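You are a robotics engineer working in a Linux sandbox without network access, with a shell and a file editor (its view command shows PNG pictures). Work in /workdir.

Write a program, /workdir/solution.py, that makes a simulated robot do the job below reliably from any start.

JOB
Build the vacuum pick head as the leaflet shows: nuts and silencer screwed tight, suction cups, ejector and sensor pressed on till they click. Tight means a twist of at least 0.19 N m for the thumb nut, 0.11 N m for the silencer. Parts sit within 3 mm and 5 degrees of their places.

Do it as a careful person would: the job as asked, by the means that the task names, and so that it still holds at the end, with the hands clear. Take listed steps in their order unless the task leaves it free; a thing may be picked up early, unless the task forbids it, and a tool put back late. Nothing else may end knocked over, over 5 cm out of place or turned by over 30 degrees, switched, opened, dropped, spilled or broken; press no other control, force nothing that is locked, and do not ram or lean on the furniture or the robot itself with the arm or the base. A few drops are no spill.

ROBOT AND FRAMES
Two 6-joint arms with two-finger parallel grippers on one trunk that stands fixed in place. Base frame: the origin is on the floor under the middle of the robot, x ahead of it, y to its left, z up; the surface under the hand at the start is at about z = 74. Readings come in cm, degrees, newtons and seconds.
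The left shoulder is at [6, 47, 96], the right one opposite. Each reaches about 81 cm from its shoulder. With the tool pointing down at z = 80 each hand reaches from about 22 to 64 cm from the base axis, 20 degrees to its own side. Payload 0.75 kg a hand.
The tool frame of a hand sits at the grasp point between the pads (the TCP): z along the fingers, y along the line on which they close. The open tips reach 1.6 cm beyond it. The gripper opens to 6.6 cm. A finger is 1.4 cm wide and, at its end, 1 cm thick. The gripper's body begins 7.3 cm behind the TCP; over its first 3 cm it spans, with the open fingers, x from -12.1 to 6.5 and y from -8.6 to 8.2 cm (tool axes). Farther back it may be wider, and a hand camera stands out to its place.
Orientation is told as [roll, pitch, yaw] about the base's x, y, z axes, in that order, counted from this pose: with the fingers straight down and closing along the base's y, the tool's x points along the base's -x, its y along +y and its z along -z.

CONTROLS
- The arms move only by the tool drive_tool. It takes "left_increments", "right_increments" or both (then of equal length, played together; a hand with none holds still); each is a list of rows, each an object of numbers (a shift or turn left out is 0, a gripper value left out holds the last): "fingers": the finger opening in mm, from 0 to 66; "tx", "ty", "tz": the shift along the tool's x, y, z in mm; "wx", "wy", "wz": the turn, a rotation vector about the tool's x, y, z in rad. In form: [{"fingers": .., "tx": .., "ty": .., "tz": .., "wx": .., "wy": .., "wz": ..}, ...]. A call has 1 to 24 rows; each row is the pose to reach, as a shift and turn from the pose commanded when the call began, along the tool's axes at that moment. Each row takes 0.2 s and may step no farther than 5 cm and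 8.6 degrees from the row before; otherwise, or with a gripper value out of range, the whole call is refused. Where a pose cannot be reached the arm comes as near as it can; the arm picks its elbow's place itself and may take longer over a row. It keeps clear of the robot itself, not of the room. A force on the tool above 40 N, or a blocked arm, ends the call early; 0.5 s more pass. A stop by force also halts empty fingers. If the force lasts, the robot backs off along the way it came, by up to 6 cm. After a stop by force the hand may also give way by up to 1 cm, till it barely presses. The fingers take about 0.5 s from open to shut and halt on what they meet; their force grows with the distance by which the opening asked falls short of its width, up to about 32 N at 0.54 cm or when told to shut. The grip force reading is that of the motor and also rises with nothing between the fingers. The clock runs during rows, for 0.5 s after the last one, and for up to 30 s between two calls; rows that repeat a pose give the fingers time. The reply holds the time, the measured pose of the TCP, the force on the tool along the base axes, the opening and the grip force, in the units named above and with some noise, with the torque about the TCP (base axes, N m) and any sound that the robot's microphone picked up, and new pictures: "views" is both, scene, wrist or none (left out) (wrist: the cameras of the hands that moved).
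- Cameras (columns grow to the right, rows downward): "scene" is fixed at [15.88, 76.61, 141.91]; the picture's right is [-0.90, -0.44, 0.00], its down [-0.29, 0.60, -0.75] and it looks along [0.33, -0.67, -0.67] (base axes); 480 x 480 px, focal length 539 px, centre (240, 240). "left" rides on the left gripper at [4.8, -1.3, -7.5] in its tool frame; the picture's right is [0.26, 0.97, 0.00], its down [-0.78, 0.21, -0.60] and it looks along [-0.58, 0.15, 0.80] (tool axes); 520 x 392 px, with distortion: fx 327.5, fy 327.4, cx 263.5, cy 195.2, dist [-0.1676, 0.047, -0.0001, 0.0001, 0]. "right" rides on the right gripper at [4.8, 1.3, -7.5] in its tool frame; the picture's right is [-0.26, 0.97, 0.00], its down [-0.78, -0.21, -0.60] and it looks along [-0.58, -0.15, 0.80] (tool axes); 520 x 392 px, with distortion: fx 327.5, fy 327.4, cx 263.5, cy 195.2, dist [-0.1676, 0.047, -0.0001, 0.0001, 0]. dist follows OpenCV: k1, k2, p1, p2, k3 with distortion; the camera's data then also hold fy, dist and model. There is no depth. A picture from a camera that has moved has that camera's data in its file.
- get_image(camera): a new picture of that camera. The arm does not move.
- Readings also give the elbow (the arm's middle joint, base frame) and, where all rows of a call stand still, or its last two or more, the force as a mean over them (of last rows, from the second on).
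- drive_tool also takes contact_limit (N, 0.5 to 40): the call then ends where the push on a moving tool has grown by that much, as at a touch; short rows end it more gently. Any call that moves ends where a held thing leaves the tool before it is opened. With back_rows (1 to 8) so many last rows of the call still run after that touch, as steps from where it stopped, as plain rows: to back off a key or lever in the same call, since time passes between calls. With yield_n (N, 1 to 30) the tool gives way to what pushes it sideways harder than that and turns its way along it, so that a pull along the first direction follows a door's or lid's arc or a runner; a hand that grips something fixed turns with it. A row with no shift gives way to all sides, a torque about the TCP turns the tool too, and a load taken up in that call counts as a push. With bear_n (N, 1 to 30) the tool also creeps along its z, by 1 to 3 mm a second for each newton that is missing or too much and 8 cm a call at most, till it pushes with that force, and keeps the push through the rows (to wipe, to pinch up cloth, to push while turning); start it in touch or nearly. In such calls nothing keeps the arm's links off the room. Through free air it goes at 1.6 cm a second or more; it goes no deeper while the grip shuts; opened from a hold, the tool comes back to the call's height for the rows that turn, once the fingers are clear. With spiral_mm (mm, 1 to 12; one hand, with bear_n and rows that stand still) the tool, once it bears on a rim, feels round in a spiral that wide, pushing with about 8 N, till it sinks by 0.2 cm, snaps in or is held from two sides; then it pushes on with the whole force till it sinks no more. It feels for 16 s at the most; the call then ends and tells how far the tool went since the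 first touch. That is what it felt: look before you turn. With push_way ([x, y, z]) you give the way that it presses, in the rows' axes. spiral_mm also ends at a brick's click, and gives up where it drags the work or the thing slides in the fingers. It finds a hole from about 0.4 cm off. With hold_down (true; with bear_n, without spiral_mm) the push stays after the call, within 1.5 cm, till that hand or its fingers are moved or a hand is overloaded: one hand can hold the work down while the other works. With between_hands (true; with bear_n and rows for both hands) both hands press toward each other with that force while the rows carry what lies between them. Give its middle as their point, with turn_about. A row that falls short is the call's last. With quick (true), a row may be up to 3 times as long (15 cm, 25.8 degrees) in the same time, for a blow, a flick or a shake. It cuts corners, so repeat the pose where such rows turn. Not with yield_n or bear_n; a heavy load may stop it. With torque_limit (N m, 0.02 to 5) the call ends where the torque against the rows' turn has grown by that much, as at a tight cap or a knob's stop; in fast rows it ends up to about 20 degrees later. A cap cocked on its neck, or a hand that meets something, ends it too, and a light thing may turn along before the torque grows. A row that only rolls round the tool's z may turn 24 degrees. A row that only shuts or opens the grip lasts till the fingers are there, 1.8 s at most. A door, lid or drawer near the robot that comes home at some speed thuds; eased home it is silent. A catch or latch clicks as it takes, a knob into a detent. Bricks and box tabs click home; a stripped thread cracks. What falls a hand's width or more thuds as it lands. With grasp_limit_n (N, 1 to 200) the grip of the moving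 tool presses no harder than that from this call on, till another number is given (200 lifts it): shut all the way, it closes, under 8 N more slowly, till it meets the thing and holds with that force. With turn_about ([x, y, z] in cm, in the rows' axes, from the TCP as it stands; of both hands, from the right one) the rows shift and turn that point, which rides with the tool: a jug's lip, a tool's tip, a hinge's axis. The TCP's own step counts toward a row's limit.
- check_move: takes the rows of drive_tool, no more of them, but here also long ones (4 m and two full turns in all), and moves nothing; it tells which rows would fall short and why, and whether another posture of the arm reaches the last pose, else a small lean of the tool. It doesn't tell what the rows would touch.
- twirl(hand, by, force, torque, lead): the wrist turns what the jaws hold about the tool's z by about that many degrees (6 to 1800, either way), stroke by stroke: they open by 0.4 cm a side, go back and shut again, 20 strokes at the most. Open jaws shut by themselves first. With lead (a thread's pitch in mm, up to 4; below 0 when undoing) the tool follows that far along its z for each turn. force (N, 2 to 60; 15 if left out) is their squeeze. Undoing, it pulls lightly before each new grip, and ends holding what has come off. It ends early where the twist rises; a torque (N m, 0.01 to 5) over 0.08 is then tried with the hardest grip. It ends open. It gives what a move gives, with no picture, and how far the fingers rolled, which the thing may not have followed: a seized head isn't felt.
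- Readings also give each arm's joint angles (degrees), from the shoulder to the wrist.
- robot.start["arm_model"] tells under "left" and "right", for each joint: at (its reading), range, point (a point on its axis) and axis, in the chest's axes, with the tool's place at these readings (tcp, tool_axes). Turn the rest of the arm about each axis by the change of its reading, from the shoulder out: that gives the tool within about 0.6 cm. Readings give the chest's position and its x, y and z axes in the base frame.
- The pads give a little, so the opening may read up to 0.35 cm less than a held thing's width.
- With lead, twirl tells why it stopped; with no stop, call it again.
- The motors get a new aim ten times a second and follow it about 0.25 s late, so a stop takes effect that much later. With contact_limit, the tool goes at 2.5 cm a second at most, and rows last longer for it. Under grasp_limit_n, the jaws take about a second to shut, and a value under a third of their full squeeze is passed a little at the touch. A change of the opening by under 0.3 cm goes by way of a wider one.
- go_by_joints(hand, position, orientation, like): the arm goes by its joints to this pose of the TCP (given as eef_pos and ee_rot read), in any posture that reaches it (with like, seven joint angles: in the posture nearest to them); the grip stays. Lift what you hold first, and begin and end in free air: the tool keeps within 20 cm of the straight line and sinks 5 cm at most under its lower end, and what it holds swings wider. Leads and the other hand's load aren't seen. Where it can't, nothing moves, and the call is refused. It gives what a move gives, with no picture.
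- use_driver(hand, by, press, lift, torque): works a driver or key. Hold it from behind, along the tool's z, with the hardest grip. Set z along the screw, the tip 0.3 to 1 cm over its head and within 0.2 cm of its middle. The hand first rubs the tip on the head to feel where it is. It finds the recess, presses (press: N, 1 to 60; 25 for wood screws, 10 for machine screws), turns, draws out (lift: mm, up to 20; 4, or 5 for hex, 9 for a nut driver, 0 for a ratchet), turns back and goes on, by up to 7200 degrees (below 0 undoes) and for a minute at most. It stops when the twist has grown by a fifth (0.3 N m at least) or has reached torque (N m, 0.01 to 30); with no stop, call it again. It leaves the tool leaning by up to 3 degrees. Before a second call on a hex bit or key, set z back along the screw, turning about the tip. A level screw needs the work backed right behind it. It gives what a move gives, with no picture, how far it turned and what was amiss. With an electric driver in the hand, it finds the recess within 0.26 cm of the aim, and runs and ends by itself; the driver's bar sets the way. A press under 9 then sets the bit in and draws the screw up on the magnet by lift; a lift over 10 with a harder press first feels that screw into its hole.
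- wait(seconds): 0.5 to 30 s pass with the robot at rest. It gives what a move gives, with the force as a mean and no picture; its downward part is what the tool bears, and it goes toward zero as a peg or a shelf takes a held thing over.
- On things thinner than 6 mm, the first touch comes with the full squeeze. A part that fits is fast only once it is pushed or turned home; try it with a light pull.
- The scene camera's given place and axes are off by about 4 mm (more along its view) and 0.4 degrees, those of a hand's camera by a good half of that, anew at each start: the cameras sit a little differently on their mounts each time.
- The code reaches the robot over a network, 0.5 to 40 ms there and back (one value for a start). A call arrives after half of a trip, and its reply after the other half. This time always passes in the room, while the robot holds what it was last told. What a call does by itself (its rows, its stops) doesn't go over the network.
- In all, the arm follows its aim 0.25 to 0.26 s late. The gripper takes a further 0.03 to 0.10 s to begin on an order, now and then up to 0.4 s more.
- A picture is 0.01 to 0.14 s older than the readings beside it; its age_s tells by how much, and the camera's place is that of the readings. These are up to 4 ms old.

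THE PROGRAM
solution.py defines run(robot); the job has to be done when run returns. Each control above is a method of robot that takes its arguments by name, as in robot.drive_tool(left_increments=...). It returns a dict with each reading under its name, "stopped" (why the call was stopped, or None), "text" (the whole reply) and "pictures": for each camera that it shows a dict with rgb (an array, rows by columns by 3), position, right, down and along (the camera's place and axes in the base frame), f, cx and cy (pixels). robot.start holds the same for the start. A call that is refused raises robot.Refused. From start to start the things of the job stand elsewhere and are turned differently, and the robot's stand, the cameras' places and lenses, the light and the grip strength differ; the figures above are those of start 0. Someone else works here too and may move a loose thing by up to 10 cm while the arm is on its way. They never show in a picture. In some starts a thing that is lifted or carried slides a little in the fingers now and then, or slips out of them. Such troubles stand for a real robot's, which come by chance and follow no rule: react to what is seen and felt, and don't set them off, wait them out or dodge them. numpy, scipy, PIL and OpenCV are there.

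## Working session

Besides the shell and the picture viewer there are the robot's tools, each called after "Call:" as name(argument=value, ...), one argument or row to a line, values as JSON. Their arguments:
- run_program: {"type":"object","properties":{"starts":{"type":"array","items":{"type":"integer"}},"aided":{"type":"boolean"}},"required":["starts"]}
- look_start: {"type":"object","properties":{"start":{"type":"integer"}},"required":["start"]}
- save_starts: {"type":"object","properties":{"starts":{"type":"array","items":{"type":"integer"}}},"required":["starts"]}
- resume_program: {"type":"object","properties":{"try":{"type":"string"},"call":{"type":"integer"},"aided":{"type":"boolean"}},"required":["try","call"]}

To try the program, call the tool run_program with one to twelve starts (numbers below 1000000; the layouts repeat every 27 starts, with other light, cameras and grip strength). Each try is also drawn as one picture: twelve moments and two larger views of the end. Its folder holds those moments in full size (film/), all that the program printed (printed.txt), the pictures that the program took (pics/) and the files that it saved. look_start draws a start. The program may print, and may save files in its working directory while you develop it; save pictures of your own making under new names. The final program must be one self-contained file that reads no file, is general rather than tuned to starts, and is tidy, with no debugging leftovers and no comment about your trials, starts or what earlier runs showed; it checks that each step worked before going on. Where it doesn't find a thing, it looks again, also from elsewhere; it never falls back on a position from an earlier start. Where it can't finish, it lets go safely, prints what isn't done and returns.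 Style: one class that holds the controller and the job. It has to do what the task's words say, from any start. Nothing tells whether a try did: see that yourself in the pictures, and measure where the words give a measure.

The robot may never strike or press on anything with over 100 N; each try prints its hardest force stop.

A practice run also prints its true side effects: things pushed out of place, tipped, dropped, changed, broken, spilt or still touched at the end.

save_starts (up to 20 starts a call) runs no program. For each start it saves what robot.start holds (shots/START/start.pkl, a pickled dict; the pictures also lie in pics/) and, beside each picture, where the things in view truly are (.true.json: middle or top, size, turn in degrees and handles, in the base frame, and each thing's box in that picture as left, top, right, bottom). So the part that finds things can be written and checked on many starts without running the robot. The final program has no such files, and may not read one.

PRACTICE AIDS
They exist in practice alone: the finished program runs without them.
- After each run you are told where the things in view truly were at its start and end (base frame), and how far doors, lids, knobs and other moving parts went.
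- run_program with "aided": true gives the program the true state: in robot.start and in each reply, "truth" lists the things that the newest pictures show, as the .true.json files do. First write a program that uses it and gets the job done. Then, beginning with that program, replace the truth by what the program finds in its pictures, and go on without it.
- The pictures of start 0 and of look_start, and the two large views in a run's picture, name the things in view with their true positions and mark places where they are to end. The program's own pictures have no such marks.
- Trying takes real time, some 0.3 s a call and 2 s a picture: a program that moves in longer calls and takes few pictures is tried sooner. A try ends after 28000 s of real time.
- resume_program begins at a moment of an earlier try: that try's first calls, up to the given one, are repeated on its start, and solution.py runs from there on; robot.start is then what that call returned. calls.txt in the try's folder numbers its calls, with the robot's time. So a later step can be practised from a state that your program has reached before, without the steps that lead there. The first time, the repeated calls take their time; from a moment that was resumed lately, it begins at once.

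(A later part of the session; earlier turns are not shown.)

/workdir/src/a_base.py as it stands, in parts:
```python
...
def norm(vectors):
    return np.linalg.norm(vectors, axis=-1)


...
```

```bash
cd /workdir && grep -a -h "  load " runs/029_start*/notes.txt runs/030_start*/notes.txt | python3 -c "
import sys,re,numpy as np
rows=[]
for l in sys.stdin:
    m=re.match(r'\[(\d+)\]   load (\S+) \[(.*?)\] (\d+) (\d+) (\S+) \((\d+), (\d+)\) H \[(.*?)\] true-est \[(.*?)\] tilt (\S+)',l)
    if not m: continue
    sl=np.array(m[3].split(),float); te=np.array(m[10].split(),float); fc,sc,sh=int(m[4]),int(m[5]),float(m[6])
    acc= sh>0.3 and fc>1.15*sc+4
    rows.append((acc,np.linalg.norm(sl),np.linalg.norm(te),l.strip()))
print(len(rows), sum(r[0] for r in rows))
for r in rows:
    if r[0] or r[2]>0.45: print(r[0], r[3][:150])
"
```

```text
432 31
True [79]   load -0.0 [ 0.07 -0.01  0.04] 18 8 0.9 (18, 18) H [0.07 0.   3.61] true-est [-0.43 -0.05  0.06] tilt 1/0
True [173]   load 0.03 [-0.06 -0.01  0.54] 24 14 0.92 (24, 15) H [-0.1  -0.    3.76] true-est [-0.42  0.11  0.11] tilt 0/0
False [79]   load 0.0 [-0.03  0.01  0.04] 16 16 0.7 (16, 12) H [-0.04 -0.    3.69] true-est [0.17 0.51 0.03] tilt 0/0
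False [109]   load -0.0 [-0.02  0.01  0.06] 22 22 0.85 (22, 22) H [ 0.51 -0.    3.6 ] true-est [ 0.22  0.49 -0.08] tilt 1/1
False [137]   load -0.01 [ 0.03  0.01 -0.06] 31 28 0.97 (31, 31) H [0.87 0.   3.65] true-est [ 0.28  0.51 -0.13] tilt 0/0
False [163]   load -0.02 [-0.    0.    0.01] 45 45 0.85 (45, 43) H [ 1.65 -0.    3.55] true-est [ 0.17  0.58 -0.19] tilt 0/0
False [191]   load -0.05 [-0. -0. -0.] 151 153 1.0 (151, 151) H [-4.44 -0.    1.73] true-est [0.22 0.61 0.18] tilt 2/1
False [224]   load -0.01 [ 0.02 -0.01 -0.01] 73 73 0.95 (73, 74) H [-0.1  -0.    2.25] true-est [0.24 0.57 0.02] tilt 1/1
False [248]   load -0.01 [-0.02  0.    0.03] 68 69 0.91 (68, 69) H [0.05 0.   1.98] true-est [ 0.13  0.46 -0.1 ] tilt 0/0
False [481]   load 0.0 [-0.03 -0.    0.03] 79 80 0.99 (79, 79) H [-0.6   0.    1.92] true-est [0.33 0.57 0.01] tilt 1/0
False [502]   load -0.01 [ 0.01  0.   -0.01] 76 77 0.95 (76, 76) H [0.06 0.   2.31] true-est [0.34 0.54 0.02] tilt 0/0
False [583]   load -0.08 [-0.04 -0.01  0.05] 91 102 0.87 (91, 84) H [1.49 0.   2.96] true-est [ 0.31  0.63 -0.02] tilt 1/1
False [606]   load 0.01 [ 0.01  0.01 -0.02] 118 117 0.98 (118, 117) H [-0.    0.    3.43] true-est [ 0.26  0.66 -0.05] tilt 0/0
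False [663]   load 0.01 [ 0.07  0.01 -0.18] 36 35 0.97 (36, 36) H [-0.21  0.    3.61] true-est [ 0.06  0.55 -0.19] tilt 1/0
False [690]   load 0.02 [ 0.01  0.   -0.01] 91 91 0.91 (91, 92) H [-0.03 -0.    3.25] true-est [0.31 0.6  0.01] tilt 2/0
False [715]   load 0.0 [-0.01  0.    0.01] 39 39 0.98 (39, 39) H [0.16 0.   2.61] true-est [ 0.19  0.44 -0.12] tilt 1/1
False [739]   load 0.01 [-0.02  0.01  0.03] 38 38 0.97 (38, 38) H [0.07 0.   2.66] true-est [ 0.24  0.39 -0.12] tilt 0/0
False [764]   load 0.02 [-0.01  0.    0.01] 43 43 0.96 (43, 43) H [0.35 0.   2.62] true-est [0.33 0.61 0.03] tilt 1/0
False [791]   load -0.01 [-0.01  0.    0.  ] 46 46 0.96 (46, 46) H [0.44 0.   2.46] true-est [ 0.31  0.38 -0.16] tilt 1/0
False [118]   load 0.0 [ 0.04  0.   -0.1 ] 15 16 0.75 (15, 14) H [-0.03 -0.    3.67] true-est [-0.43  0.61  0.02] tilt 1/0
False [148]   load -0.0 [ 0.04  0.   -0.06] 25 23 0.96 (25, 25) H [ 0.45 -0.    3.61] true-est [-0.36  0.58 -0.06] tilt 0/0
False [176]   load -0.01 [-0.    0.01 -0.  ] 40 39 0.95 (40, 40) H [ 1.16 -0.    3.68] true-est [-0.34  0.48 -0.08] tilt 1/0
False [205]   load -0.01 [ 0.04  0.   -0.03] 47 46 0.9 (47, 45) H [1.53 0.   3.8 ] true-est [-0.26  0.63 -0.05] tilt 2/1
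False [232]   load -0.07 [ 0.01 -0.    0.01] 107 107 0.98 (107, 107) H [-0.04  0.    1.81] true-est [-0.32  0.45 -0.01] tilt 1/0
False [271]   load -0.05 [ 0.05 -0.01 -0.05] 71 60 0.91 (71, 73) H [-0.06 -0.    2.33] true-est [-0.3   0.35 -0.13] tilt 0/0
False [296]   load -0.0 [ 0.    0.   -0.01] 73 72 0.96 (73, 73) H [-0.02  0.    2.1 ] true-est [-0.38  0.47 -0.18] tilt 0/0
False [398]   load 0.04 [ 0.02  0.   -0.05] 74 70 0.95 (74, 73) H [ 0.03 -0.    2.29] true-est [-0.14  0.48  0.02] tilt 0/1
True [489]   load 0.12 [ 0.11 -0.   -0.12] 110 90 0.97 (110, 110) H [-0.02  0.    3.36] true-est [-0.26  0.56 -0.09] tilt 0/0
False [505]   load 0.06 [-0.01 -0.01  0.02] 110 109 0.97 (110, 112) H [ 0.09 -0.    3.24] true-est [-0.18  0.68 -0.28] tilt 1/0
False [529]   load 0.09 [-0.02 -0.01  0.01] 112 110 0.99 (112, 114) H [ 0.09 -0.    3.24] true-est [-0.21  0.63 -0.2 ] tilt 1/0
False [563]   load 0.08 [-0.04 -0.01  0.03] 105 101 0.93 (105, 106) H [ 0.09 -0.    3.24] true-est [-0.18  0.72 -0.22] tilt 1/1
False [565]   load -0.05 [-0.04 -0.01  0.01] 91 84 0.81 (91, 92) H [ 0.09 -0.    3.24] true-est [ 0.01  0.44 -0.12] tilt 1/0
False [618]   load 0.06 [ 0.03  0.02 -0.03] 110 108 0.96 (110, 110) H [0.05 0.   3.34] true-est [-0.25  0.55 -0.26] tilt 1/0
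False [640]   load -0.03 [ 0.01  0.01 -0.01] 108 108 0.95 (108, 108) H [0.05 0.   3.34] true-est [-0.28  0.66 -0.16] tilt 0/0
False [665]   load -0.08 [-0.02 -0.    0.02] 106 102 0.94 (106, 110) H [0.05 0.   3.34] true-est [-0.26  0.6  -0.21] tilt 1/0
False [693]   load -0.06 [-0.01  0.01 -0.01] 109 106 0.96 (109, 108) H [0.05 0.   3.34] true-est [-0.25  0.64 -0.23] tilt 1/0
False [751]   load 0.05 [ 0.04  0.02 -0.04] 110 106 0.97 (110, 112) H [0.02 0.   3.49] true-est [-0.25  0.51 -0.16] tilt 0/0
False [820]   load -0.01 [-0.01 -0.02  0.05] 42 43 0.72 (42, 43) H [ 0.42 -0.    3.46] true-est [-0.24  0.63 -0.36] tilt 1/0
False [846]   load 0.03 [-0.07 -0.01  0.1 ] 92 79 0.87 (92, 91) H [2.43 0.   0.89] true-est [-0.44  0.43 -0.22] tilt 91/90
False [870]   load 0.03 [0.   0.   0.02] 70 72 0.92 (70, 82) H [ 1.86 -0.    2.72] true-est [-0.29  0.51  0.02] tilt 1/0
False [893]   load -0.0 [ 0.04  0.03 -0.06] 113 104 0.91 (113, 112) H [0.23 0.   3.47] true-est [-0.16  0.49 -0.07] tilt 1/0
False [922]   load -0.02 [0. 0. 0.] 39 39 1.0 (39, 41) H [0.28 0.   2.57] true-est [-0.29  0.39 -0.04] tilt 0/0
False [948]   load -0.02 [-0.02 -0.01  0.04] 40 41 0.95 (40, 41) H [ 0.23 -0.    2.58] true-est [-0.31  0.46 -0.05] tilt 0/0
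False [972]   load -0.0 [ 0.01 -0.   -0.01] 43 42 1.0 (43, 42) H [ 0.35 -0.    2.53] true-est [-0.23  0.43  0.04] tilt 1/0
False [997]   load -0.0 [ 0.   -0.01 -0.01] 62 62 1.0 (62, 64) H [-0.83 -0.    2.32] true-est [-0.26  0.56 -0.08] tilt 3/1
False [82]   load 0.02 [ 0.05  0.   -0.01] 20 19 0.87 (20, 20) H [0.05 0.   3.56] true-est [ 0.57 -0.27 -0.05] tilt 0/0
False [104]   load 0.01 [ 0.   -0.    0.01] 79 78 0.99 (79, 78) H [-0.07  0.    2.05] true-est [ 0.54 -0.15 -0.07] tilt 0/0
False [139]   load 0.02 [ 0.18  0.01 -0.09] 20 20 0.77 (20, 18) H [ 0.03 -0.    3.62] true-est [ 0.58 -0.28  0.  ] tilt 0/0
False [170]   load -0.01 [0.01 0.   0.01] 25 23 0.74 (25, 31) H [0.82 0.   3.54] true-est [ 0.53 -0.28 -0.11] tilt 1/1
False [187]   load -0.02 [ 0.   -0.    0.01] 26 24 0.74 (26, 33) H [0.82 0.   3.54] true-est [ 0.51 -0.19 -0.06] tilt 0/0
False [218]   load 0.0 [ 0.    0.01 -0.01] 36 34 0.78 (36, 36) H [0.83 0.   3.46] true-est [ 0.53 -0.13 -0.05] tilt 0/0
False [250]   load -0.02 [0.01 0.   0.03] 50 50 0.85 (50, 52) H [ 1.71 -0.    3.81] true-est [ 0.56 -0.24 -0.08] tilt 1/1
False [278]   load -0.01 [0. 0. 0.] 164 164 1.0 (164, 164) H [-4.54 -0.    1.8 ] true-est [ 0.51 -0.17  0.02] tilt 1/0
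False [313]   load 0.0 [ 0.02  0.   -0.03] 80 81 0.99 (80, 81) H [-0.03 -0.    2.23] true-est [ 0.6  -0.15 -0.03] tilt 0/0
False [398]   load -0.0 [ 0.01 -0.   -0.01] 79 80 0.98 (79, 80) H [ 0.02 -0.    2.28] true-est [ 0.53 -0.15  0.  ] tilt 0/1
False [499]   load -0.05 [ 0.02  0.01 -0.06] 120 121 0.98 (120, 120) H [-0.09  0.    3.49] true-est [ 0.54 -0.24 -0.04] tilt 0/0
False [559]   load 0.02 [ 0.01  0.   -0.  ] 57 57 0.93 (57, 59) H [0.09 0.   3.62] true-est [ 0.69 -0.11 -0.1 ] tilt 1/0
False [589]   load 0.0 [ 0.    0.   -0.01] 103 105 0.84 (103, 104) H [-0.06  0.    3.22] true-est [ 0.62 -0.21 -0.07] tilt 0/0
False [615]   load 0.0 [-0.01  0.01  0.02] 60 60 1.0 (60, 58) H [-0.72  0.    2.42] true-est [ 0.6  -0.26 -0.05] tilt 1/1
False [643]   load 0.0 [-0.01  0.    0.01] 62 62 1.0 (62, 63) H [-0.83 -0.    2.39] true-est [ 0.62 -0.25  0.14] tilt 0/0
False [673]   load 0.01 [0.01 0.   0.  ] 60 59 0.83 (60, 59) H [ 0.9  -0.    2.28] true-est [ 0.51 -0.36  0.14] tilt 1/0
False [696]   load 0.01 [-0.    0.    0.01] 49 50 0.98 (49, 48) H [0.25 0.   2.5 ] true-est [ 0.64 -0.17 -0.11] tilt 0/0
False [722]   load 0.0 [-0.01  0.    0.01] 42 42 0.98 (42, 42) H [ 0.29 -0.    2.63] true-est [ 0.6  -0.33 -0.01] tilt 0/0
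False [744]   load -0.01 [ 0.01  0.   -0.  ] 48 48 0.98 (48, 49) H [ 0.14 -0.    2.61] true-est [ 0.58 -0.21 -0.07] tilt 1/0
False [95]   load -0.01 [ 0.1  -0.02 -0.13] 22 18 0.59 (22, 23) H [-0.04  0.    3.63] true-est [ 0.01 -0.81 -0.08] tilt 0/0
True [125]   load 0.01 [ 0.2  -0.04 -0.24] 25 13 0.86 (25, 23) H [0.05 0.   3.49] true-est [-0.03 -0.81 -0.13] tilt 1/0
False [155]   load -0.03 [ 0.   -0.01 -0.02] 26 22 0.76 (26, 26) H [-0.14 -0.    3.59] true-est [-0.11 -0.71  0.08] tilt 0/0
False [199]   load -0.02 [ 0.03  0.01 -0.13] 42 42 1.0 (42, 39) H [ 1.05 -0.    3.76] true-est [-0.24 -0.72 -0.  ] tilt 0/0
False [227]   load -0.06 [ 0.01 -0.01  0.  ] 87 85 0.98 (87, 86) H [4.43 0.   2.35] true-est [ 0.04 -0.64  0.07] tilt 1/1
False [264]   load 0.01 [-0.01 -0.    0.02] 72 73 0.91 (72, 73) H [-0.04  0.    2.23] true-est [-0.27 -0.51  0.06] tilt 1/0
False [294]   load -0.01 [ 0. -0. -0.] 78 77 0.94 (78, 78) H [ 0.16 -0.    2.23] true-est [ 0.18 -0.82  0.05] tilt 0/0
False [390]   load -0.02 [-0.04 -0.01  0.05] 75 78 0.95 (75, 76) H [-0.06 -0.    2.33] true-est [-0.18 -0.7   0.07] tilt 1/0
False [477]   load 0.06 [-0.    0.    0.02] 124 121 1.0 (124, 121) H [-0.03  0.    3.29] true-est [-0.01 -0.94 -0.09] tilt 0/0
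False [542]   load 0.01 [ 0.01 -0.01 -0.01] 59 56 0.89 (59, 59) H [0.38 0.   3.41] true-est [ 0.21 -1.   -0.15] tilt 1/0
False [574]   load -0.01 [ 0.02 -0.    0.  ] 98 102 0.94 (98, 101) H [ 0.58 -0.    3.57] true-est [-0.02 -0.67 -0.06] tilt 4/0
False [608]   load -0.02 [ 0.   -0.01 -0.01] 50 50 1.0 (50, 49) H [0.1  0.   2.67] true-est [ 0.12 -0.9  -0.07] tilt 1/0
False [635]   load -0.01 [ 0.01 -0.   -0.01] 55 55 1.0 (55, 57) H [-0.07  0.    2.62] true-est [-0.07 -0.79 -0.11] tilt 0/0
False [660]   load -0.01 [-0.   -0.    0.01] 52 52 1.0 (52, 53) H [0.15 0.   2.63] true-est [-0.13 -0.94 -0.13] tilt 1/0
False [684]   load -0.02 [ 0.01 -0.   -0.01] 51 51 1.0 (51, 52) H [0.27 0.   2.72] true-est [-0.14 -0.92 -0.13] tilt 1/0
False [131]   load -0.02 [ 0.01 -0.   -0.01] 49 49 0.94 (49, 47) H [ 1.31 -0.    3.88] true-est [ 0.04  0.48 -0.14] tilt 0/0
True [266]   load 3.69 [ 0.08  0.   -0.22] 109 47 0.99 (50, 109) H [0.02 0.   1.74] true-est [0.09 0.4  0.32] tilt 4/0
False [511]   load 0.01 [-0.02 -0.01  0.03] 90 100 0.8 (90, 93) H [1.2  0.   3.05] true-est [0.36 0.71 0.02] tilt 1/0
False [534]   load 0.02 [ 0.02  0.01 -0.02] 106 109 0.93 (106, 107) H [-0.07  0.    3.27] true-est [0.09 0.45 0.03] tilt 1/1
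False [597]   load -0.01 [-0.05 -0.02  0.13] 38 36 0.97 (38, 38) H [-0.56 -0.    3.54] true-est [-0.03  0.48 -0.13] tilt 2/1
True [637]   load -0.28 [ 0.04  0.02 -0.11] 116 96 0.91 (96, 116) H [ 0.15 -0.    3.28] true-est [ 0.13  0.5  -0.06] tilt 1/0
False [83]   load -0.01 [ 0.08  0.01 -0.11] 17 14 0.85 (17, 17) H [-0.09  0.    3.66] true-est [0.05 0.45 0.08] tilt 0/0
False [124]   load 0.0 [ 0.06  0.   -0.18] 13 13 0.65 (13, 17) H [0.01 0.   3.68] true-est [0.16 0.43 0.02] tilt 1/0
True [159]   load 0.03 [-0.04 -0.01  0.42] 25 12 0.83 (25, 17) H [0.04 0.   3.68] true-est [ 0.28  0.46 -0.  ] tilt 0/0
True [188]   load 0.02 [-0.03 -0.01  0.38] 29 13 1.0 (29, 18) H [-0.03  0.    3.69] true-est [0.23 0.5  0.2 ] tilt 1/0
False [344]   load 0.02 [-0.    0.    0.01] 79 80 0.95 (79, 79) H [3.6  0.   4.25] true-est [0.24 0.39 0.06] tilt 1/1
False [385]   load -0.0 [-0.03 -0.01  0.06] 76 76 0.95 (76, 76) H [0.07 0.   2.24] true-est [ 0.21  0.39 -0.11] tilt 0/0
False [527]   load -0.02 [-0.01 -0.    0.02] 74 74 0.96 (74, 74) H [-0.02 -0.    2.31] true-est [0.27 0.38 0.01] tilt 1/0
False [623]   load -0.01 [ 0.04 -0.01 -0.06] 105 108 0.97 (105, 107) H [-0.1  -0.    3.49] true-est [0.27 0.4  0.06] tilt 0/0
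False [882]   load 0.02 [ 0.07 -0.01 -0.09] 34 35 0.94 (34, 34) H [-1.51  0.    2.98] true-est [ 0.21  0.48 -0.3 ] tilt 3/0
False [911]   load -0.03 [-0.   -0.01 -0.  ] 92 92 0.93 (92, 92) H [0.32 0.   3.53] true-est [ 0.35  0.41 -0.07] tilt 2/1
False [1025]   load 0.0 [ 0.02 -0.01 -0.03] 56 56 1.0 (56, 56) H [-0.89  0.    2.54] true-est [0.29 0.37 0.01] tilt 1/1
True [121]   load 0.02 [0.02 0.   0.3 ] 21 11 0.52 (21, 22) H [0.02 0.   3.66] true-est [-0.17 -0.12 -0.28] tilt 1/0
True [599]   load 0.07 [ 0.  -0.   0.1] 113 72 0.96 (113, 115) H [-0.02  0.    3.43] true-est [-0.04 -0.21 -0.2 ] tilt 1/0
False [868]   load 0.0 [-0.  0.  0.] 59 59 0.91 (59, 64) H [-1.35  0.    1.21] true-est [-0.45 -0.12 -0.08] tilt 89/88
True [938]   load -0.01 [ 0.13  0.01 -0.06] 49 17 1.0 (49, 49) H [-1.25  0.    1.86] true-est [-0.19 -0.24  0.07] tilt 2/0
False [111]   load -0.0 [0.01 0.   0.03] 29 30 0.97 (29, 33) H [ 0.55 -0.    3.56] true-est [ 0.25  0.41 -0.03] tilt 0/0
False [250]   load 0.02 [ 0.01  0.   -0.  ] 72 73 0.88 (72, 73) H [-0.03 -0.    2.2 ] true-est [0.28 0.37 0.03] tilt 0/0
False [366]   load -0.04 [ 0.02  0.   -0.03] 82 81 1.0 (82, 81) H [-0.    0.    2.44] true-est [0.29 0.48 0.07] tilt 0/0
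False [552]   load 0.06 [-0.   -0.    0.03] 114 113 0.95 (114, 115) H [0.04 0.   3.34] true-est [ 0.29  0.44 -0.09] tilt 0/0
False [621]   load 0.02 [ 0.02 -0.   -0.02] 37 38 0.8 (37, 39) H [0.54 0.   3.43] true-est [ 0.32  0.56 -0.13] tilt 1/0
False [650]   load 0.01 [0.   0.   0.02] 101 101 0.88 (101, 103) H [0.51 0.   3.45] true-est [ 0.32  0.44 -0.24] tilt 2/1
False [678]   load -0.01 [ 0.01  0.   -0.  ] 41 42 0.95 (41, 41) H [ 0.1 -0.   2.7] true-est [ 0.17  0.41 -0.1 ] tilt 0/0
False [705]   load -0.01 [ 0.01 -0.   -0.01] 45 43 1.0 (45, 44) H [ 0.22 -0.    2.77] true-est [ 0.23  0.43 -0.07] tilt 0/0
False [730]   load 0.01 [-0.01 -0.    0.01] 48 48 0.98 (48, 49) H [0.42 0.   2.62] true-est [ 0.29  0.37 -0.11] tilt 0/0
False [755]   load -0.0 [-0.01 -0.   -0.01] 58 58 1.0 (58, 58) H [-0.72 -0.    2.4 ] true-est [0.23 0.43 0.03] tilt 1/0
False [83]   load -0.01 [ 0.09  0.01 -0.16] 15 15 0.75 (15, 14) H [-0.13 -0.    3.58] true-est [-0.9  -0.08  0.02] tilt 1/0
True [110]   load 0.03 [ 0.06 -0.01  0.29] 26 12 1.0 (26, 27) H [ 0.49 -0.    3.68] true-est [-0.91 -0.21 -0.07] tilt 0/0
False [139]   load -0.0 [-0.03  0.01 -0.38] 10 7 0.42 (10, 14) H [0.67 0.   3.46] true-est [-0.87 -0.17 -0.04] tilt 0/0
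False [177]   load -0.01 [0.03 0.01 0.02] 42 41 0.88 (42, 44) H [1.28 0.   3.96] true-est [-0.95 -0.17  0.  ] tilt 1/1
False [219]   load 0.04 [-0.   -0.    0.01] 133 133 0.99 (133, 133) H [0.01 0.   1.71] true-est [-0.85 -0.16  0.04] tilt 1/1
False [256]   load -0.0 [-0.01 -0.    0.01] 76 76 0.93 (76, 76) H [-0.03  0.    2.21] true-est [-0.9  -0.07  0.02] tilt 0/0
False [287]   load -0.01 [-0.  0. -0.] 72 72 0.97 (72, 72) H [ 0.04 -0.    2.3 ] true-est [-0.87 -0.16 -0.05] tilt 0/0
False [387]   load 0.02 [ 0.01  0.   -0.01] 79 76 0.99 (79, 77) H [-0.06 -0.    2.27] true-est [-0.83 -0.08 -0.03] tilt 0/0
False [471]   load -0.07 [ 0.   -0.01 -0.02] 87 95 0.82 (87, 99) H [1.07 0.   3.14] true-est [-0.81 -0.13 -0.08] tilt 1/1
False [492]   load 0.03 [ 0.01  0.   -0.  ] 120 120 0.98 (120, 120) H [0.09 0.   3.38] true-est [-0.85 -0.04 -0.06] tilt 0/0
False [556]   load 0.03 [ 0.03  0.02 -0.17] 38 33 0.97 (38, 37) H [-0.67 -0.    3.53] true-est [-0.86 -0.21 -0.24] tilt 1/1
False [586]   load 0.02 [ 0.07  0.04 -0.13] 74 71 0.79 (74, 72) H [1.58 0.   2.96] true-est [-0.9  -0.25 -0.05] tilt 2/0
False [619]   load -0.0 [-0.01 -0.    0.01] 39 35 0.95 (39, 39) H [0.11 0.   2.68] true-est [-0.9  -0.2  -0.06] tilt 0/0
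< truncated 32 characters >0.    0.01] 48 48 1.0 (48, 48) H [ 0.17 -0.    2.53] true-est [-0.87 -0.05 -0.07] tilt 0/1
False [676]   load -0.01 [0. 0. 0.] 44 44 0.98 (44, 44) H [0.41 0.   2.59] true-est [-0.74 -0.33  0.09] tilt 1/0
False [707]   load 0.0 [-0.01 -0.    0.  ] 60 60 1.0 (60, 60) H [-0.79 -0.    2.5 ] true-est [-0.91 -0.18 -0.03] tilt 1/1
False [78]   load 0.02 [-0.   -0.01  0.06] 22 22 0.76 (22, 19) H [0.19 0.   3.61] true-est [-0.67  0.13  0.11] tilt 0/0
False [99]   load 0.0 [-0.   -0.    0.01] 78 78 0.99 (78, 78) H [-0.06 -0.    2.25] true-est [-0.62  0.16  0.14] tilt 3/0
False [135]   load -0.02 [ 0.06 -0.01 -0.12] 17 17 0.85 (17, 16) H [0.06 0.   3.66] true-est [-0.7   0.13 -0.08] tilt 0/0
False [165]   load -0.01 [ 0.02 -0.   -0.08] 29 31 1.0 (29, 29) H [0.77 0.   3.55] true-est [-0.85  0.21 -0.03] tilt 1/1
False [194]   load -0.01 [0.   0.   0.07] 42 42 0.98 (42, 42) H [ 1.28 -0.    3.78] true-est [-0.81  0.23 -0.06] tilt 1/1
False [221]   load 0.0 [ 0.05  0.   -0.04] 9 8 0.45 (9, 9) H [-1.99 -0.    3.77] true-est [-0.71  0.17 -0.01] tilt 1/1
False [257]   load 0.02 [ 0.01 -0.    0.01] 118 117 0.98 (118, 118) H [-4.55  0.    1.66] true-est [-0.79  0.27  0.01] tilt 1/1
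False [296]   load -0.0 [-0.01 -0.01  0.01] 77 76 0.99 (77, 78) H [-0.12 -0.    2.06] true-est [-0.71  0.04 -0.25] tilt 2/0
False [431]   load 0.0 [-0.02 -0.01  0.05] 77 77 0.97 (77, 77) H [-0.    0.    2.19] true-est [-0.74  0.3   0.06] tilt 2/1
False [560]   load 0.05 [-0.08 -0.06  0.33] 92 114 0.85 (92, 98) H [ 2.62 -0.    2.71] true-est [-0.55  0.46  0.11] tilt 1/0
False [581]   load 0.03 [ 0.01  0.01 -0.01] 111 111 1.0 (111, 110) H [0.08 0.   3.52] true-est [-0.77  0.23 -0.14] tilt 1/1
False [600]   load -0.11 [-0.01  0.    0.01] 108 107 0.96 (108, 110) H [0.08 0.   3.52] true-est [-0.69  0.2  -0.11] tilt 1/1
False [619]   load -0.11 [-0.01  0.    0.  ] 109 108 0.97 (109, 112) H [0.08 0.   3.52] true-est [-0.72  0.3  -0.15] tilt 1/0
False [678]   load -0.01 [ 0.   -0.01  0.  ] 44 46 0.85 (44, 55) H [-0.11 -0.    3.54] true-est [-0.75  0.11 -0.05] tilt 1/0
False [709]   load 0.04 [ 0.01  0.   -0.01] 114 114 0.92 (114, 113) H [-0.02 -0.    3.14] true-est [-0.78  0.25  0.01] tilt 1/0
False [734]   load -0.03 [-0.01  0.01  0.03] 41 42 0.98 (41, 42) H [ 0.14 -0.    2.68] true-est [-0.75  0.14 -0.01] tilt 0/0
False [763]   load 0.0 [-0.  0.  0.] 44 44 0.98 (44, 44) H [0.3  0.   2.44] true-est [-0.75  0.18 -0.2 ] tilt 0/0
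False [789]   load 0.0 [-0.02  0.    0.04] 56 56 1.0 (56, 56) H [-0.72  0.    2.5 ] true-est [-0.72  0.2  -0.1 ] tilt 1/1
False [815]   load -0.0 [-0.02  0.    0.03] 60 60 1.0 (60, 61) H [-0.92  0.    2.38] true-est [-0.78  0.13  0.07] tilt 0/0
True [122]   load -0.02 [ 0.08 -0.01  0.13] 48 23 0.89 (48, 46) H [1.51 0.   3.52] true-est [ 0.24  0.28 -0.26] tilt 1/0
False [341]   load 0.01 [-0.08 -0.01  0.14] 76 77 0.95 (76, 68) H [-0.53  0.    2.1 ] true-est [ 0.4   0.18 -0.27] tilt 1/0
False [512]   load 0.02 [ 0.02  0.   -0.02] 54 54 0.87 (54, 54) H [ 0.15 -0.    3.57] true-est [ 0.51  0.28 -0.02] tilt 1/0
False [539]   load -0.04 [ 0.01  0.   -0.02] 115 115 0.91 (115, 115) H [ 0.02 -0.    3.4 ] true-est [ 0.37  0.26 -0.  ] tilt 0/0
True [566]   load -0.01 [-0.05 -0.   -0.21] 42 6 0.95 (42, 42) H [ 0.23 -0.    2.66] true-est [0.34 0.21 0.15] tilt 0/0
False [584]   load -0.0 [ 0.05  0.05 -0.38] 75 88 0.66 (75, 91) H [1.16 0.   3.2 ] true-est [-0.23 -0.4  -0.25] tilt 0/0
True [210]   load -4.91 [-0.08  0.02 -0.71] 38 13 1.0 (17, 38) H [-1.72 -0.    3.37] true-est [-0.05  0.18 -0.04] tilt 0/0
True [257]   load -0.06 [ 0.24 -0.02 -0.27] 42 29 1.0 (42, 40) H [-1.8   0.02  2.66] true-est [-0.22 -0.07 -0.11] tilt 5/1
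True [285]   load -0.0 [-0.27  0.02  0.18] 14 3 0.38 (14, 23) H [-1.55  0.    2.39] true-est [-0.28 -0.14 -0.32] tilt 14/0
False [287]   load 0.01 [-0.14 -0.02  0.3 ] 23 24 0.62 (23, 20) H [-1.82  0.02  2.57] true-est [-0.57  0.3  -0.  ] tilt 13/1
False [84]   load -0.02 [-0.05  0.02  0.14] 22 26 0.96 (22, 20) H [0.41 0.   3.46] true-est [-0.61  0.16 -0.04] tilt 0/0
False [114]   load -0.01 [ 0.01 -0.   -0.03] 19 19 0.76 (19, 19) H [ 0.49 -0.    3.61] true-est [-0.61 -0.01 -0.05] tilt 0/1
False [143]   load -0.03 [ 0.08  0.02 -0.17] 41 39 0.98 (41, 38) H [1.25 0.   3.91] true-est [-0.61  0.05 -0.01] tilt 1/0
False [174]   load -0.02 [ 0.04 -0.01 -0.01] 61 61 0.91 (61, 60) H [2.37 0.   3.84] true-est [-0.59  0.21 -0.14] tilt 1/0
False [201]   load 0.08 [-0.05 -0.    0.02] 87 87 0.63 (87, 87) H [-2.04 -0.    1.77] true-est [-0.37  0.34  0.56] tilt 25/0
False [222]   load -0.22 [ 0.    0.01 -0.02] 126 109 0.98 (126, 126) H [-0.06  0.    1.72] true-est [-0.55  0.11  0.03] tilt 0/1
False [257]   load -0.03 [-0.    0.    0.02] 80 80 1.0 (80, 78) H [-0.03  0.    2.08] true-est [-0.55  0.14 -0.1 ] tilt 0/0
False [348]   load -0.01 [-0.02 -0.01  0.04] 75 75 0.99 (75, 75) H [-0.02  0.    2.09] true-est [-0.52  0.12 -0.11] tilt 0/1
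False [430]   load 0.06 [ 0.04 -0.01 -0.02] 120 116 0.99 (120, 119) H [0.04 0.   3.44] true-est [-0.52  0.13 -0.08] tilt 0/0
False [488]   load -0.02 [-0.03 -0.02  0.05] 43 43 0.88 (43, 42) H [0.12 0.   3.63] true-est [-0.5   0.17 -0.14] tilt 0/0
False [515]   load -0.03 [ 0.02  0.   -0.04] 87 88 0.87 (87, 88) H [0.01 0.   3.28] true-est [-0.51  0.16 -0.05] tilt 1/0
False [542]   load -0.01 [ 0.01 -0.   -0.02] 45 44 0.98 (45, 44) H [ 0.17 -0.    2.62] true-est [-0.54 -0.02  0.09] tilt 1/0
False [568]   load 0.01 [ 0.  0. -0.] 43 43 1.0 (43, 43) H [0.29 0.   2.56] true-est [-0.58  0.06 -0.15] tilt 1/0
False [592]   load 0.0 [-0.02  0.    0.03] 62 61 1.0 (62, 62) H [-0.65 -0.    2.41] true-est [-0.55  0.08 -0.08] tilt 1/0
False [631]   load 0.0 [ 0.02  0.01 -0.02] 55 53 0.98 (55, 55) H [-0.92 -0.    2.32] true-est [-0.57 -0.   -0.23] tilt 2/1
True [84]   load 0.02 [-0.01  0.    0.39] 21 11 0.91 (21, 17) H [0.01 0.   3.81] true-est [-0.18 -0.28 -0.08] tilt 0/0
True [205]   load 0.0 [0.06 0.   0.2 ] 17 11 0.63 (17, 18) H [ 0.46 -0.    3.66] true-est [-0.11 -0.48  0.01] tilt 1/0
False [273]   load -0.02 [ 0.03 -0.   -0.16] 38 38 0.93 (38, 37) H [1.13 0.   3.72] true-est [-0.13 -0.46  0.  ] tilt 0/0
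False [300]   load -0.02 [-0.01 -0.    0.03] 29 29 1.0 (29, 29) H [0.75 0.   3.51] true-est [-0.13 -0.57  0.02] tilt 1/1
True [327]   load -0.14 [ 0.01 -0.01  0.28] 115 47 0.99 (115, 120) H [ 0.07 -0.    1.73] true-est [-0.16 -0.28 -0.16] tilt 2/1
False [456]   load 0.01 [ 0.02  0.   -0.02] 74 72 0.96 (74, 73) H [-0.04 -0.    2.24] true-est [-0.2  -0.48 -0.02] tilt 2/0
False [587]   load 0.04 [ 0.01 -0.   -0.  ] 122 122 0.98 (122, 122) H [-0.05 -0.    3.22] true-est [-0.03 -0.45  0.05] tilt 1/0
False [732]   load -0.01 [-0.01  0.    0.02] 53 53 0.95 (53, 53) H [ 0.09 -0.    2.65] true-est [-0.05 -0.51 -0.05] tilt 1/0
False [759]   load -0.01 [ 0.   -0.    0.01] 50 50 1.0 (50, 50) H [0.14 0.   2.78] true-est [-0.13 -0.52  0.  ] tilt 1/0
False [783]   load -0.02 [-0.01  0.01  0.06] 47 48 0.96 (47, 47) H [0.37 0.   2.72] true-est [-0.08 -0.63  0.01] tilt 1/1
True [137]   load -0.01 [0.04 0.01 0.32] 26 14 0.96 (26, 27) H [0.47 0.   3.6 ] true-est [ 0.05 -0.2  -0.11] tilt 1/1
False [274]   load -0.02 [-0.01 -0.   -0.01] 72 73 0.89 (72, 76) H [-0.16  0.    2.11] true-est [ 0.22 -0.42 -0.02] tilt 1/0
False [77]   load -0.01 [-0.01  0.    0.02] 43 43 1.0 (43, 43) H [-0.01 -0.    2.34] true-est [-0.84  0.31  0.07] tilt 1/0
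True [100]   load 0.02 [-0.06 -0.01  0.53] 31 14 0.97 (31, 17) H [-0.02  0.    3.75] true-est [-0.83  0.35  0.19] tilt 0/0
False [121]   load 0.0 [ 0.01 -0.   -0.01] 62 60 0.85 (62, 67) H [ 0.21 -0.    2.08] true-est [-0.55  0.31  0.28] tilt 1/1
False [142]   load -0.02 [-0.    0.    0.01] 43 44 0.98 (43, 43) H [0.06 0.   2.32] true-est [-0.92  0.41  0.11] tilt 0/0
True [180]   load -0.01 [-0.01 -0.01  0.27] 19 11 0.95 (19, 19) H [0.05 0.   3.63] true-est [-1.06  0.59  0.02] tilt 1/0
True [208]   load -0.02 [ 0.04 -0.    0.13] 15 9 0.75 (15, 16) H [-0.08  0.    3.74] true-est [-0.97  0.67  0.16] tilt 0/0
False [237]   load 0.0 [-0.01  0.    0.03] 8 8 0.4 (8, 8) H [-1.91  0.    2.91] true-est [-0.8   0.61  0.17] tilt 1/0
False [270]   load -0.01 [ 0.03  0.01 -0.03] 53 55 0.88 (53, 54) H [ 2.   -0.    3.53] true-est [-0.89  0.47 -0.06] tilt 0/1
False [291]   load -0.01 [ 0.03  0.01 -0.02] 53 53 0.88 (53, 53) H [ 2.   -0.    3.53] true-est [-0.78  0.54 -0.02] tilt 1/0
False [330]   load -0.09 [-0.01 -0.    0.02] 88 88 0.98 (88, 87) H [3.93 0.   3.42] true-est [-0.81  0.71  0.12] tilt 1/1
False [364]   load -0.0 [-0.    0.    0.01] 73 73 0.96 (73, 73) H [-0.13  0.    2.09] true-est [-1.15  0.58  0.  ] tilt 1/0
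False [452]   load -0.01 [ 0.01  0.   -0.02] 78 78 0.98 (78, 78) H [-0.13 -0.    2.45] true-est [-0.59  0.68  0.12] tilt 0/0
False [548]   load -0.12 [-0.02 -0.    0.02] 100 92 0.84 (100, 88) H [1.16 0.   3.36] true-est [-0.68  0.52  0.01] tilt 0/0
False [572]   load 0.03 [ 0.03 -0.01 -0.05] 111 110 0.97 (111, 111) H [-0.02 -0.    3.55] true-est [-0.85  0.71 -0.01] tilt 1/0
False [638]   load 0.0 [-0.02  0.    0.03] 46 46 0.98 (46, 46) H [-0.06 -0.    2.98] true-est [-0.72  0.49  0.28] tilt 1/1
False [666]   load 0.04 [ 0.16 -0.04 -0.23] 41 48 0.8 (41, 53) H [-0.03 -0.    3.75] true-est [-0.98  0.7   0.1 ] tilt 1/0
False [696]   load -0.01 [ 0.02  0.01 -0.07] 87 76 0.9 (87, 87) H [-1.26 -0.    2.79] true-est [-0.79  0.65 -0.05] tilt 6/1
False [776]   load -0.0 [ 0.   -0.01 -0.  ] 43 40 0.98 (43, 43) H [ 0.17 -0.    2.71] true-est [-1.03  0.62 -0.07] tilt 0/0
False [806]   load -0.02 [-0.    0.    0.01] 40 40 0.98 (40, 41) H [0.1  0.   2.67] true-est [-0.88  0.51  0.01] tilt 0/0
False [832]   load -0.0 [-0.    0.    0.01] 41 41 1.0 (41, 42) H [0.18 0.   2.51] true-est [-0.72  0.54  0.03] tilt 1/0
False [862]   load -0.0 [-0.   -0.   -0.02] 45 45 0.98 (45, 46) H [-1.29  0.    2.01] true-est [-0.67  0.52 -0.06] tilt 5/1
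False [120]   load 0.01 [-0.   -0.01  0.01] 19 19 0.9 (19, 19) H [-0.15 -0.    3.68] true-est [-0.42  0.48 -0.03] tilt 1/0
True [150]   load 0.04 [ 0.12 -0.01  0.23] 39 19 0.89 (39, 30) H [0.49 0.   3.69] true-est [-0.34  0.53 -0.34] tilt 1/0
False [188]   load -0.02 [ 0.01  0.   -0.04] 44 43 0.86 (44, 44) H [1.25 0.   3.78] true-est [-0.31  0.58 -0.03] tilt 0/0
True [219]   load 0.01 [0.17 0.01 0.22] 55 25 0.86 (55, 54) H [ 1.66 -0.    3.71] true-est [-0.27  0.57 -0.26] tilt 1/0
False [260]   load -0.07 [ 0.01 -0.    0.01] 108 107 0.98 (108, 108) H [-0.01 -0.    1.7 ] true-est [-0.28  0.47 -0.04] tilt 1/0
False [295]   load -0.01 [-0.   -0.    0.02] 69 69 0.9 (69, 70) H [ 0.16 -0.    2.28] true-est [-0.44  0.29 -0.16] tilt 0/0
False [317]   load -0.0 [ 0.01 -0.   -0.01] 74 75 0.95 (74, 76) H [-0.02  0.    2.1 ] true-est [-0.4   0.53 -0.03] tilt 0/0
False [422]   load -0.02 [ 0.02  0.01 -0.04] 74 75 0.95 (74, 73) H [-0.06  0.    2.16] true-est [-0.19  0.44  0.06] tilt 1/0
False [549]   load -0.01 [ 0.08 -0.02 -0.1 ] 108 103 0.96 (108, 112) H [ 0.16 -0.    3.4 ] true-est [-0.21  0.57 -0.07] tilt 1/1
False [617]   load 0.02 [ 0.    0.01 -0.02] 35 35 0.97 (35, 35) H [-0.57 -0.    3.48] true-est [-0.46  0.5  -0.18] tilt 1/0
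False [654]   load 0.03 [-0.03 -0.    0.03] 80 80 0.75 (80, 83) H [2.31 0.   1.15] true-est [-0.21  0.42 -0.02] tilt 91/90
False [679]   load -0.01 [ 0.01  0.01 -0.06] 82 92 0.9 (82, 80) H [1.88 0.   2.46] true-est [-0.21  0.72 -0.05] tilt 0/0
False [700]   load -0.04 [ 0.03  0.02 -0.07] 95 95 0.92 (95, 95) H [ 0.28 -0.    3.48] true-est [-0.25  0.47 -0.05] tilt 2/0
False [736]   load -0.02 [ 0.03 -0.01 -0.03] 42 44 0.91 (42, 43) H [ 0.13 -0.    2.62] true-est [-0.39  0.52 -0.09] tilt 1/1
False [762]   load -0.0 [-0.01 -0.01  0.02] 40 41 0.95 (40, 40) H [ 0.15 -0.    2.58] true-est [-0.29  0.53  0.02] tilt 0/0
True [793]   load 0.0 [-0.08 -0.01 -0.32] 47 7 1.0 (47, 47) H [0.49 0.   2.52] true-est [-0.2   0.39  0.41] tilt 1/1
False [822]   load -0.01 [ 0.01 -0.   -0.  ] 68 67 1.0 (68, 72) H [-1.02 -0.    2.36] true-est [-0.3   0.54 -0.08] tilt 1/0
True [83]   load -0.03 [ 0.12  0.01 -0.24] 21 13 1.0 (21, 16) H [-0.03  0.    3.76] true-est [0.02 0.42 0.04] tilt 0/0
False [115]   load -0.0 [ 0.02  0.01 -0.09] 11 11 0.55 (11, 11) H [-0.07  0.    3.73] true-est [0.2  0.37 0.26] tilt 0/0
True [143]   load 0.02 [-0.06 -0.01  0.55] 25 14 0.96 (25, 16) H [-0.09 -0.    3.78] true-est [0.16 0.46 0.11] tilt 1/0
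False [169]   load 0.02 [-0.06 -0.02  0.49] 16 13 0.8 (16, 16) H [-0.11  0.    3.88] true-est [0.24 0.39 0.21] tilt 0/0
False [217]   load 0.06 [0.01 0.   0.  ] 85 87 0.98 (85, 84) H [4.2  0.   3.13] true-est [0.21 0.53 0.03] tilt 2/1
False [394]   load 0.0 [ 0.01  0.   -0.02] 76 75 0.95 (76, 75) H [-0.04  0.    2.21] true-est [0.22 0.45 0.09] tilt 0/0
False [494]   load -0.01 [ 0.04 -0.01 -0.08] 108 107 0.98 (108, 111) H [0.04 0.   3.29] true-est [0.17 0.47 0.04] tilt 0/0
False [580]   load 0.01 [ 0.   -0.01 -0.01] 47 44 0.98 (47, 43) H [0.04 0.   3.58] true-est [ 0.08  0.36 -0.28] tilt 4/0
False [609]   load -0.02 [ 0.01 -0.   -0.01] 91 91 0.93 (91, 90) H [0.36 0.   3.46] true-est [ 0.27  0.36 -0.04] tilt 1/0
False [666]   load -0.01 [ 0. -0. -0.] 42 42 1.0 (42, 41) H [0.24 0.   2.82] true-est [ 0.26  0.41 -0.04] tilt 1/0
False [694]   load 0.01 [ 0.01 -0.01 -0.04] 42 40 1.0 (42, 41) H [0.12 0.   2.63] true-est [0.27 0.38 0.01] tilt 1/0
False [719]   load 0.0 [ 0.01 -0.   -0.01] 59 59 1.0 (59, 57) H [-1.    0.    2.41] true-est [0.34 0.35 0.03] tilt 3/1
True [98]   load -0.01 [ 0.02 -0.01  0.21] 19 5 0.95 (19, 19) H [-0.08  0.    3.79] true-est [-0.25  0.02  0.17] tilt 1/0
True [155]   load 0.02 [-0.05 -0.02  0.51] 20 13 0.74 (20, 18) H [-0.05  0.    3.73] true-est [-0.25 -0.2   0.  ] tilt 1/0
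False [82]   load 0.02 [-0.02  0.01  0.1 ] 15 15 0.75 (15, 18) H [0.01 0.   3.7 ] true-est [0.24 0.4  0.  ] tilt 1/0
False [108]   load -0.02 [-0.    0.01  0.08] 26 23 0.93 (26, 26) H [ 0.44 -0.    3.66] true-est [0.23 0.42 0.01] tilt 1/1
False [208]   load -0.05 [ 0.01 -0.    0.01] 127 127 0.98 (127, 128) H [-0.03  0.    1.56] true-est [0.31 0.36 0.03] tilt 1/1
False [276]   load -0.0 [ 0.01  0.   -0.02] 72 73 0.94 (72, 72) H [-0.06 -0.    2.27] true-est [0.2  0.41 0.05] tilt 1/1
False [299]   load -0.01 [ 0.   -0.   -0.01] 71 71 0.93 (71, 71) H [0.01 0.   2.02] true-est [ 0.25  0.37 -0.08] tilt 0/0
False [387]   load -0.0 [ 0.  0. -0.] 79 79 0.96 (79, 80) H [ 0.04 -0.    2.09] true-est [0.34 0.47 0.03] tilt 0/0
False [470]   load -0.05 [ 0.03  0.01 -0.07] 84 86 0.91 (84, 90) H [ 1.75 -0.    2.86] true-est [ 0.39  0.44 -0.11] tilt 0/0
False [494]   load 0.03 [ 0.01 -0.   -0.01] 118 118 0.97 (118, 117) H [0.27 0.   3.62] true-est [ 0.25  0.4  -0.12] tilt 1/1
False [562]   load 0.03 [ 0.09  0.02 -0.22] 38 40 0.95 (38, 41) H [-0.52  0.    3.43] true-est [ 0.24  0.41 -0.05] tilt 1/0
False [592]   load 0.04 [0.01 0.   0.02] 111 110 0.91 (111, 113) H [0.52 0.   3.34] true-est [ 0.36  0.54 -0.2 ] tilt 3/0
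False [699]   load 0.02 [-0.02 -0.01  0.03] 42 43 0.95 (42, 42) H [ 0.42 -0.    2.69] true-est [ 0.38  0.48 -0.05] tilt 1/0
```

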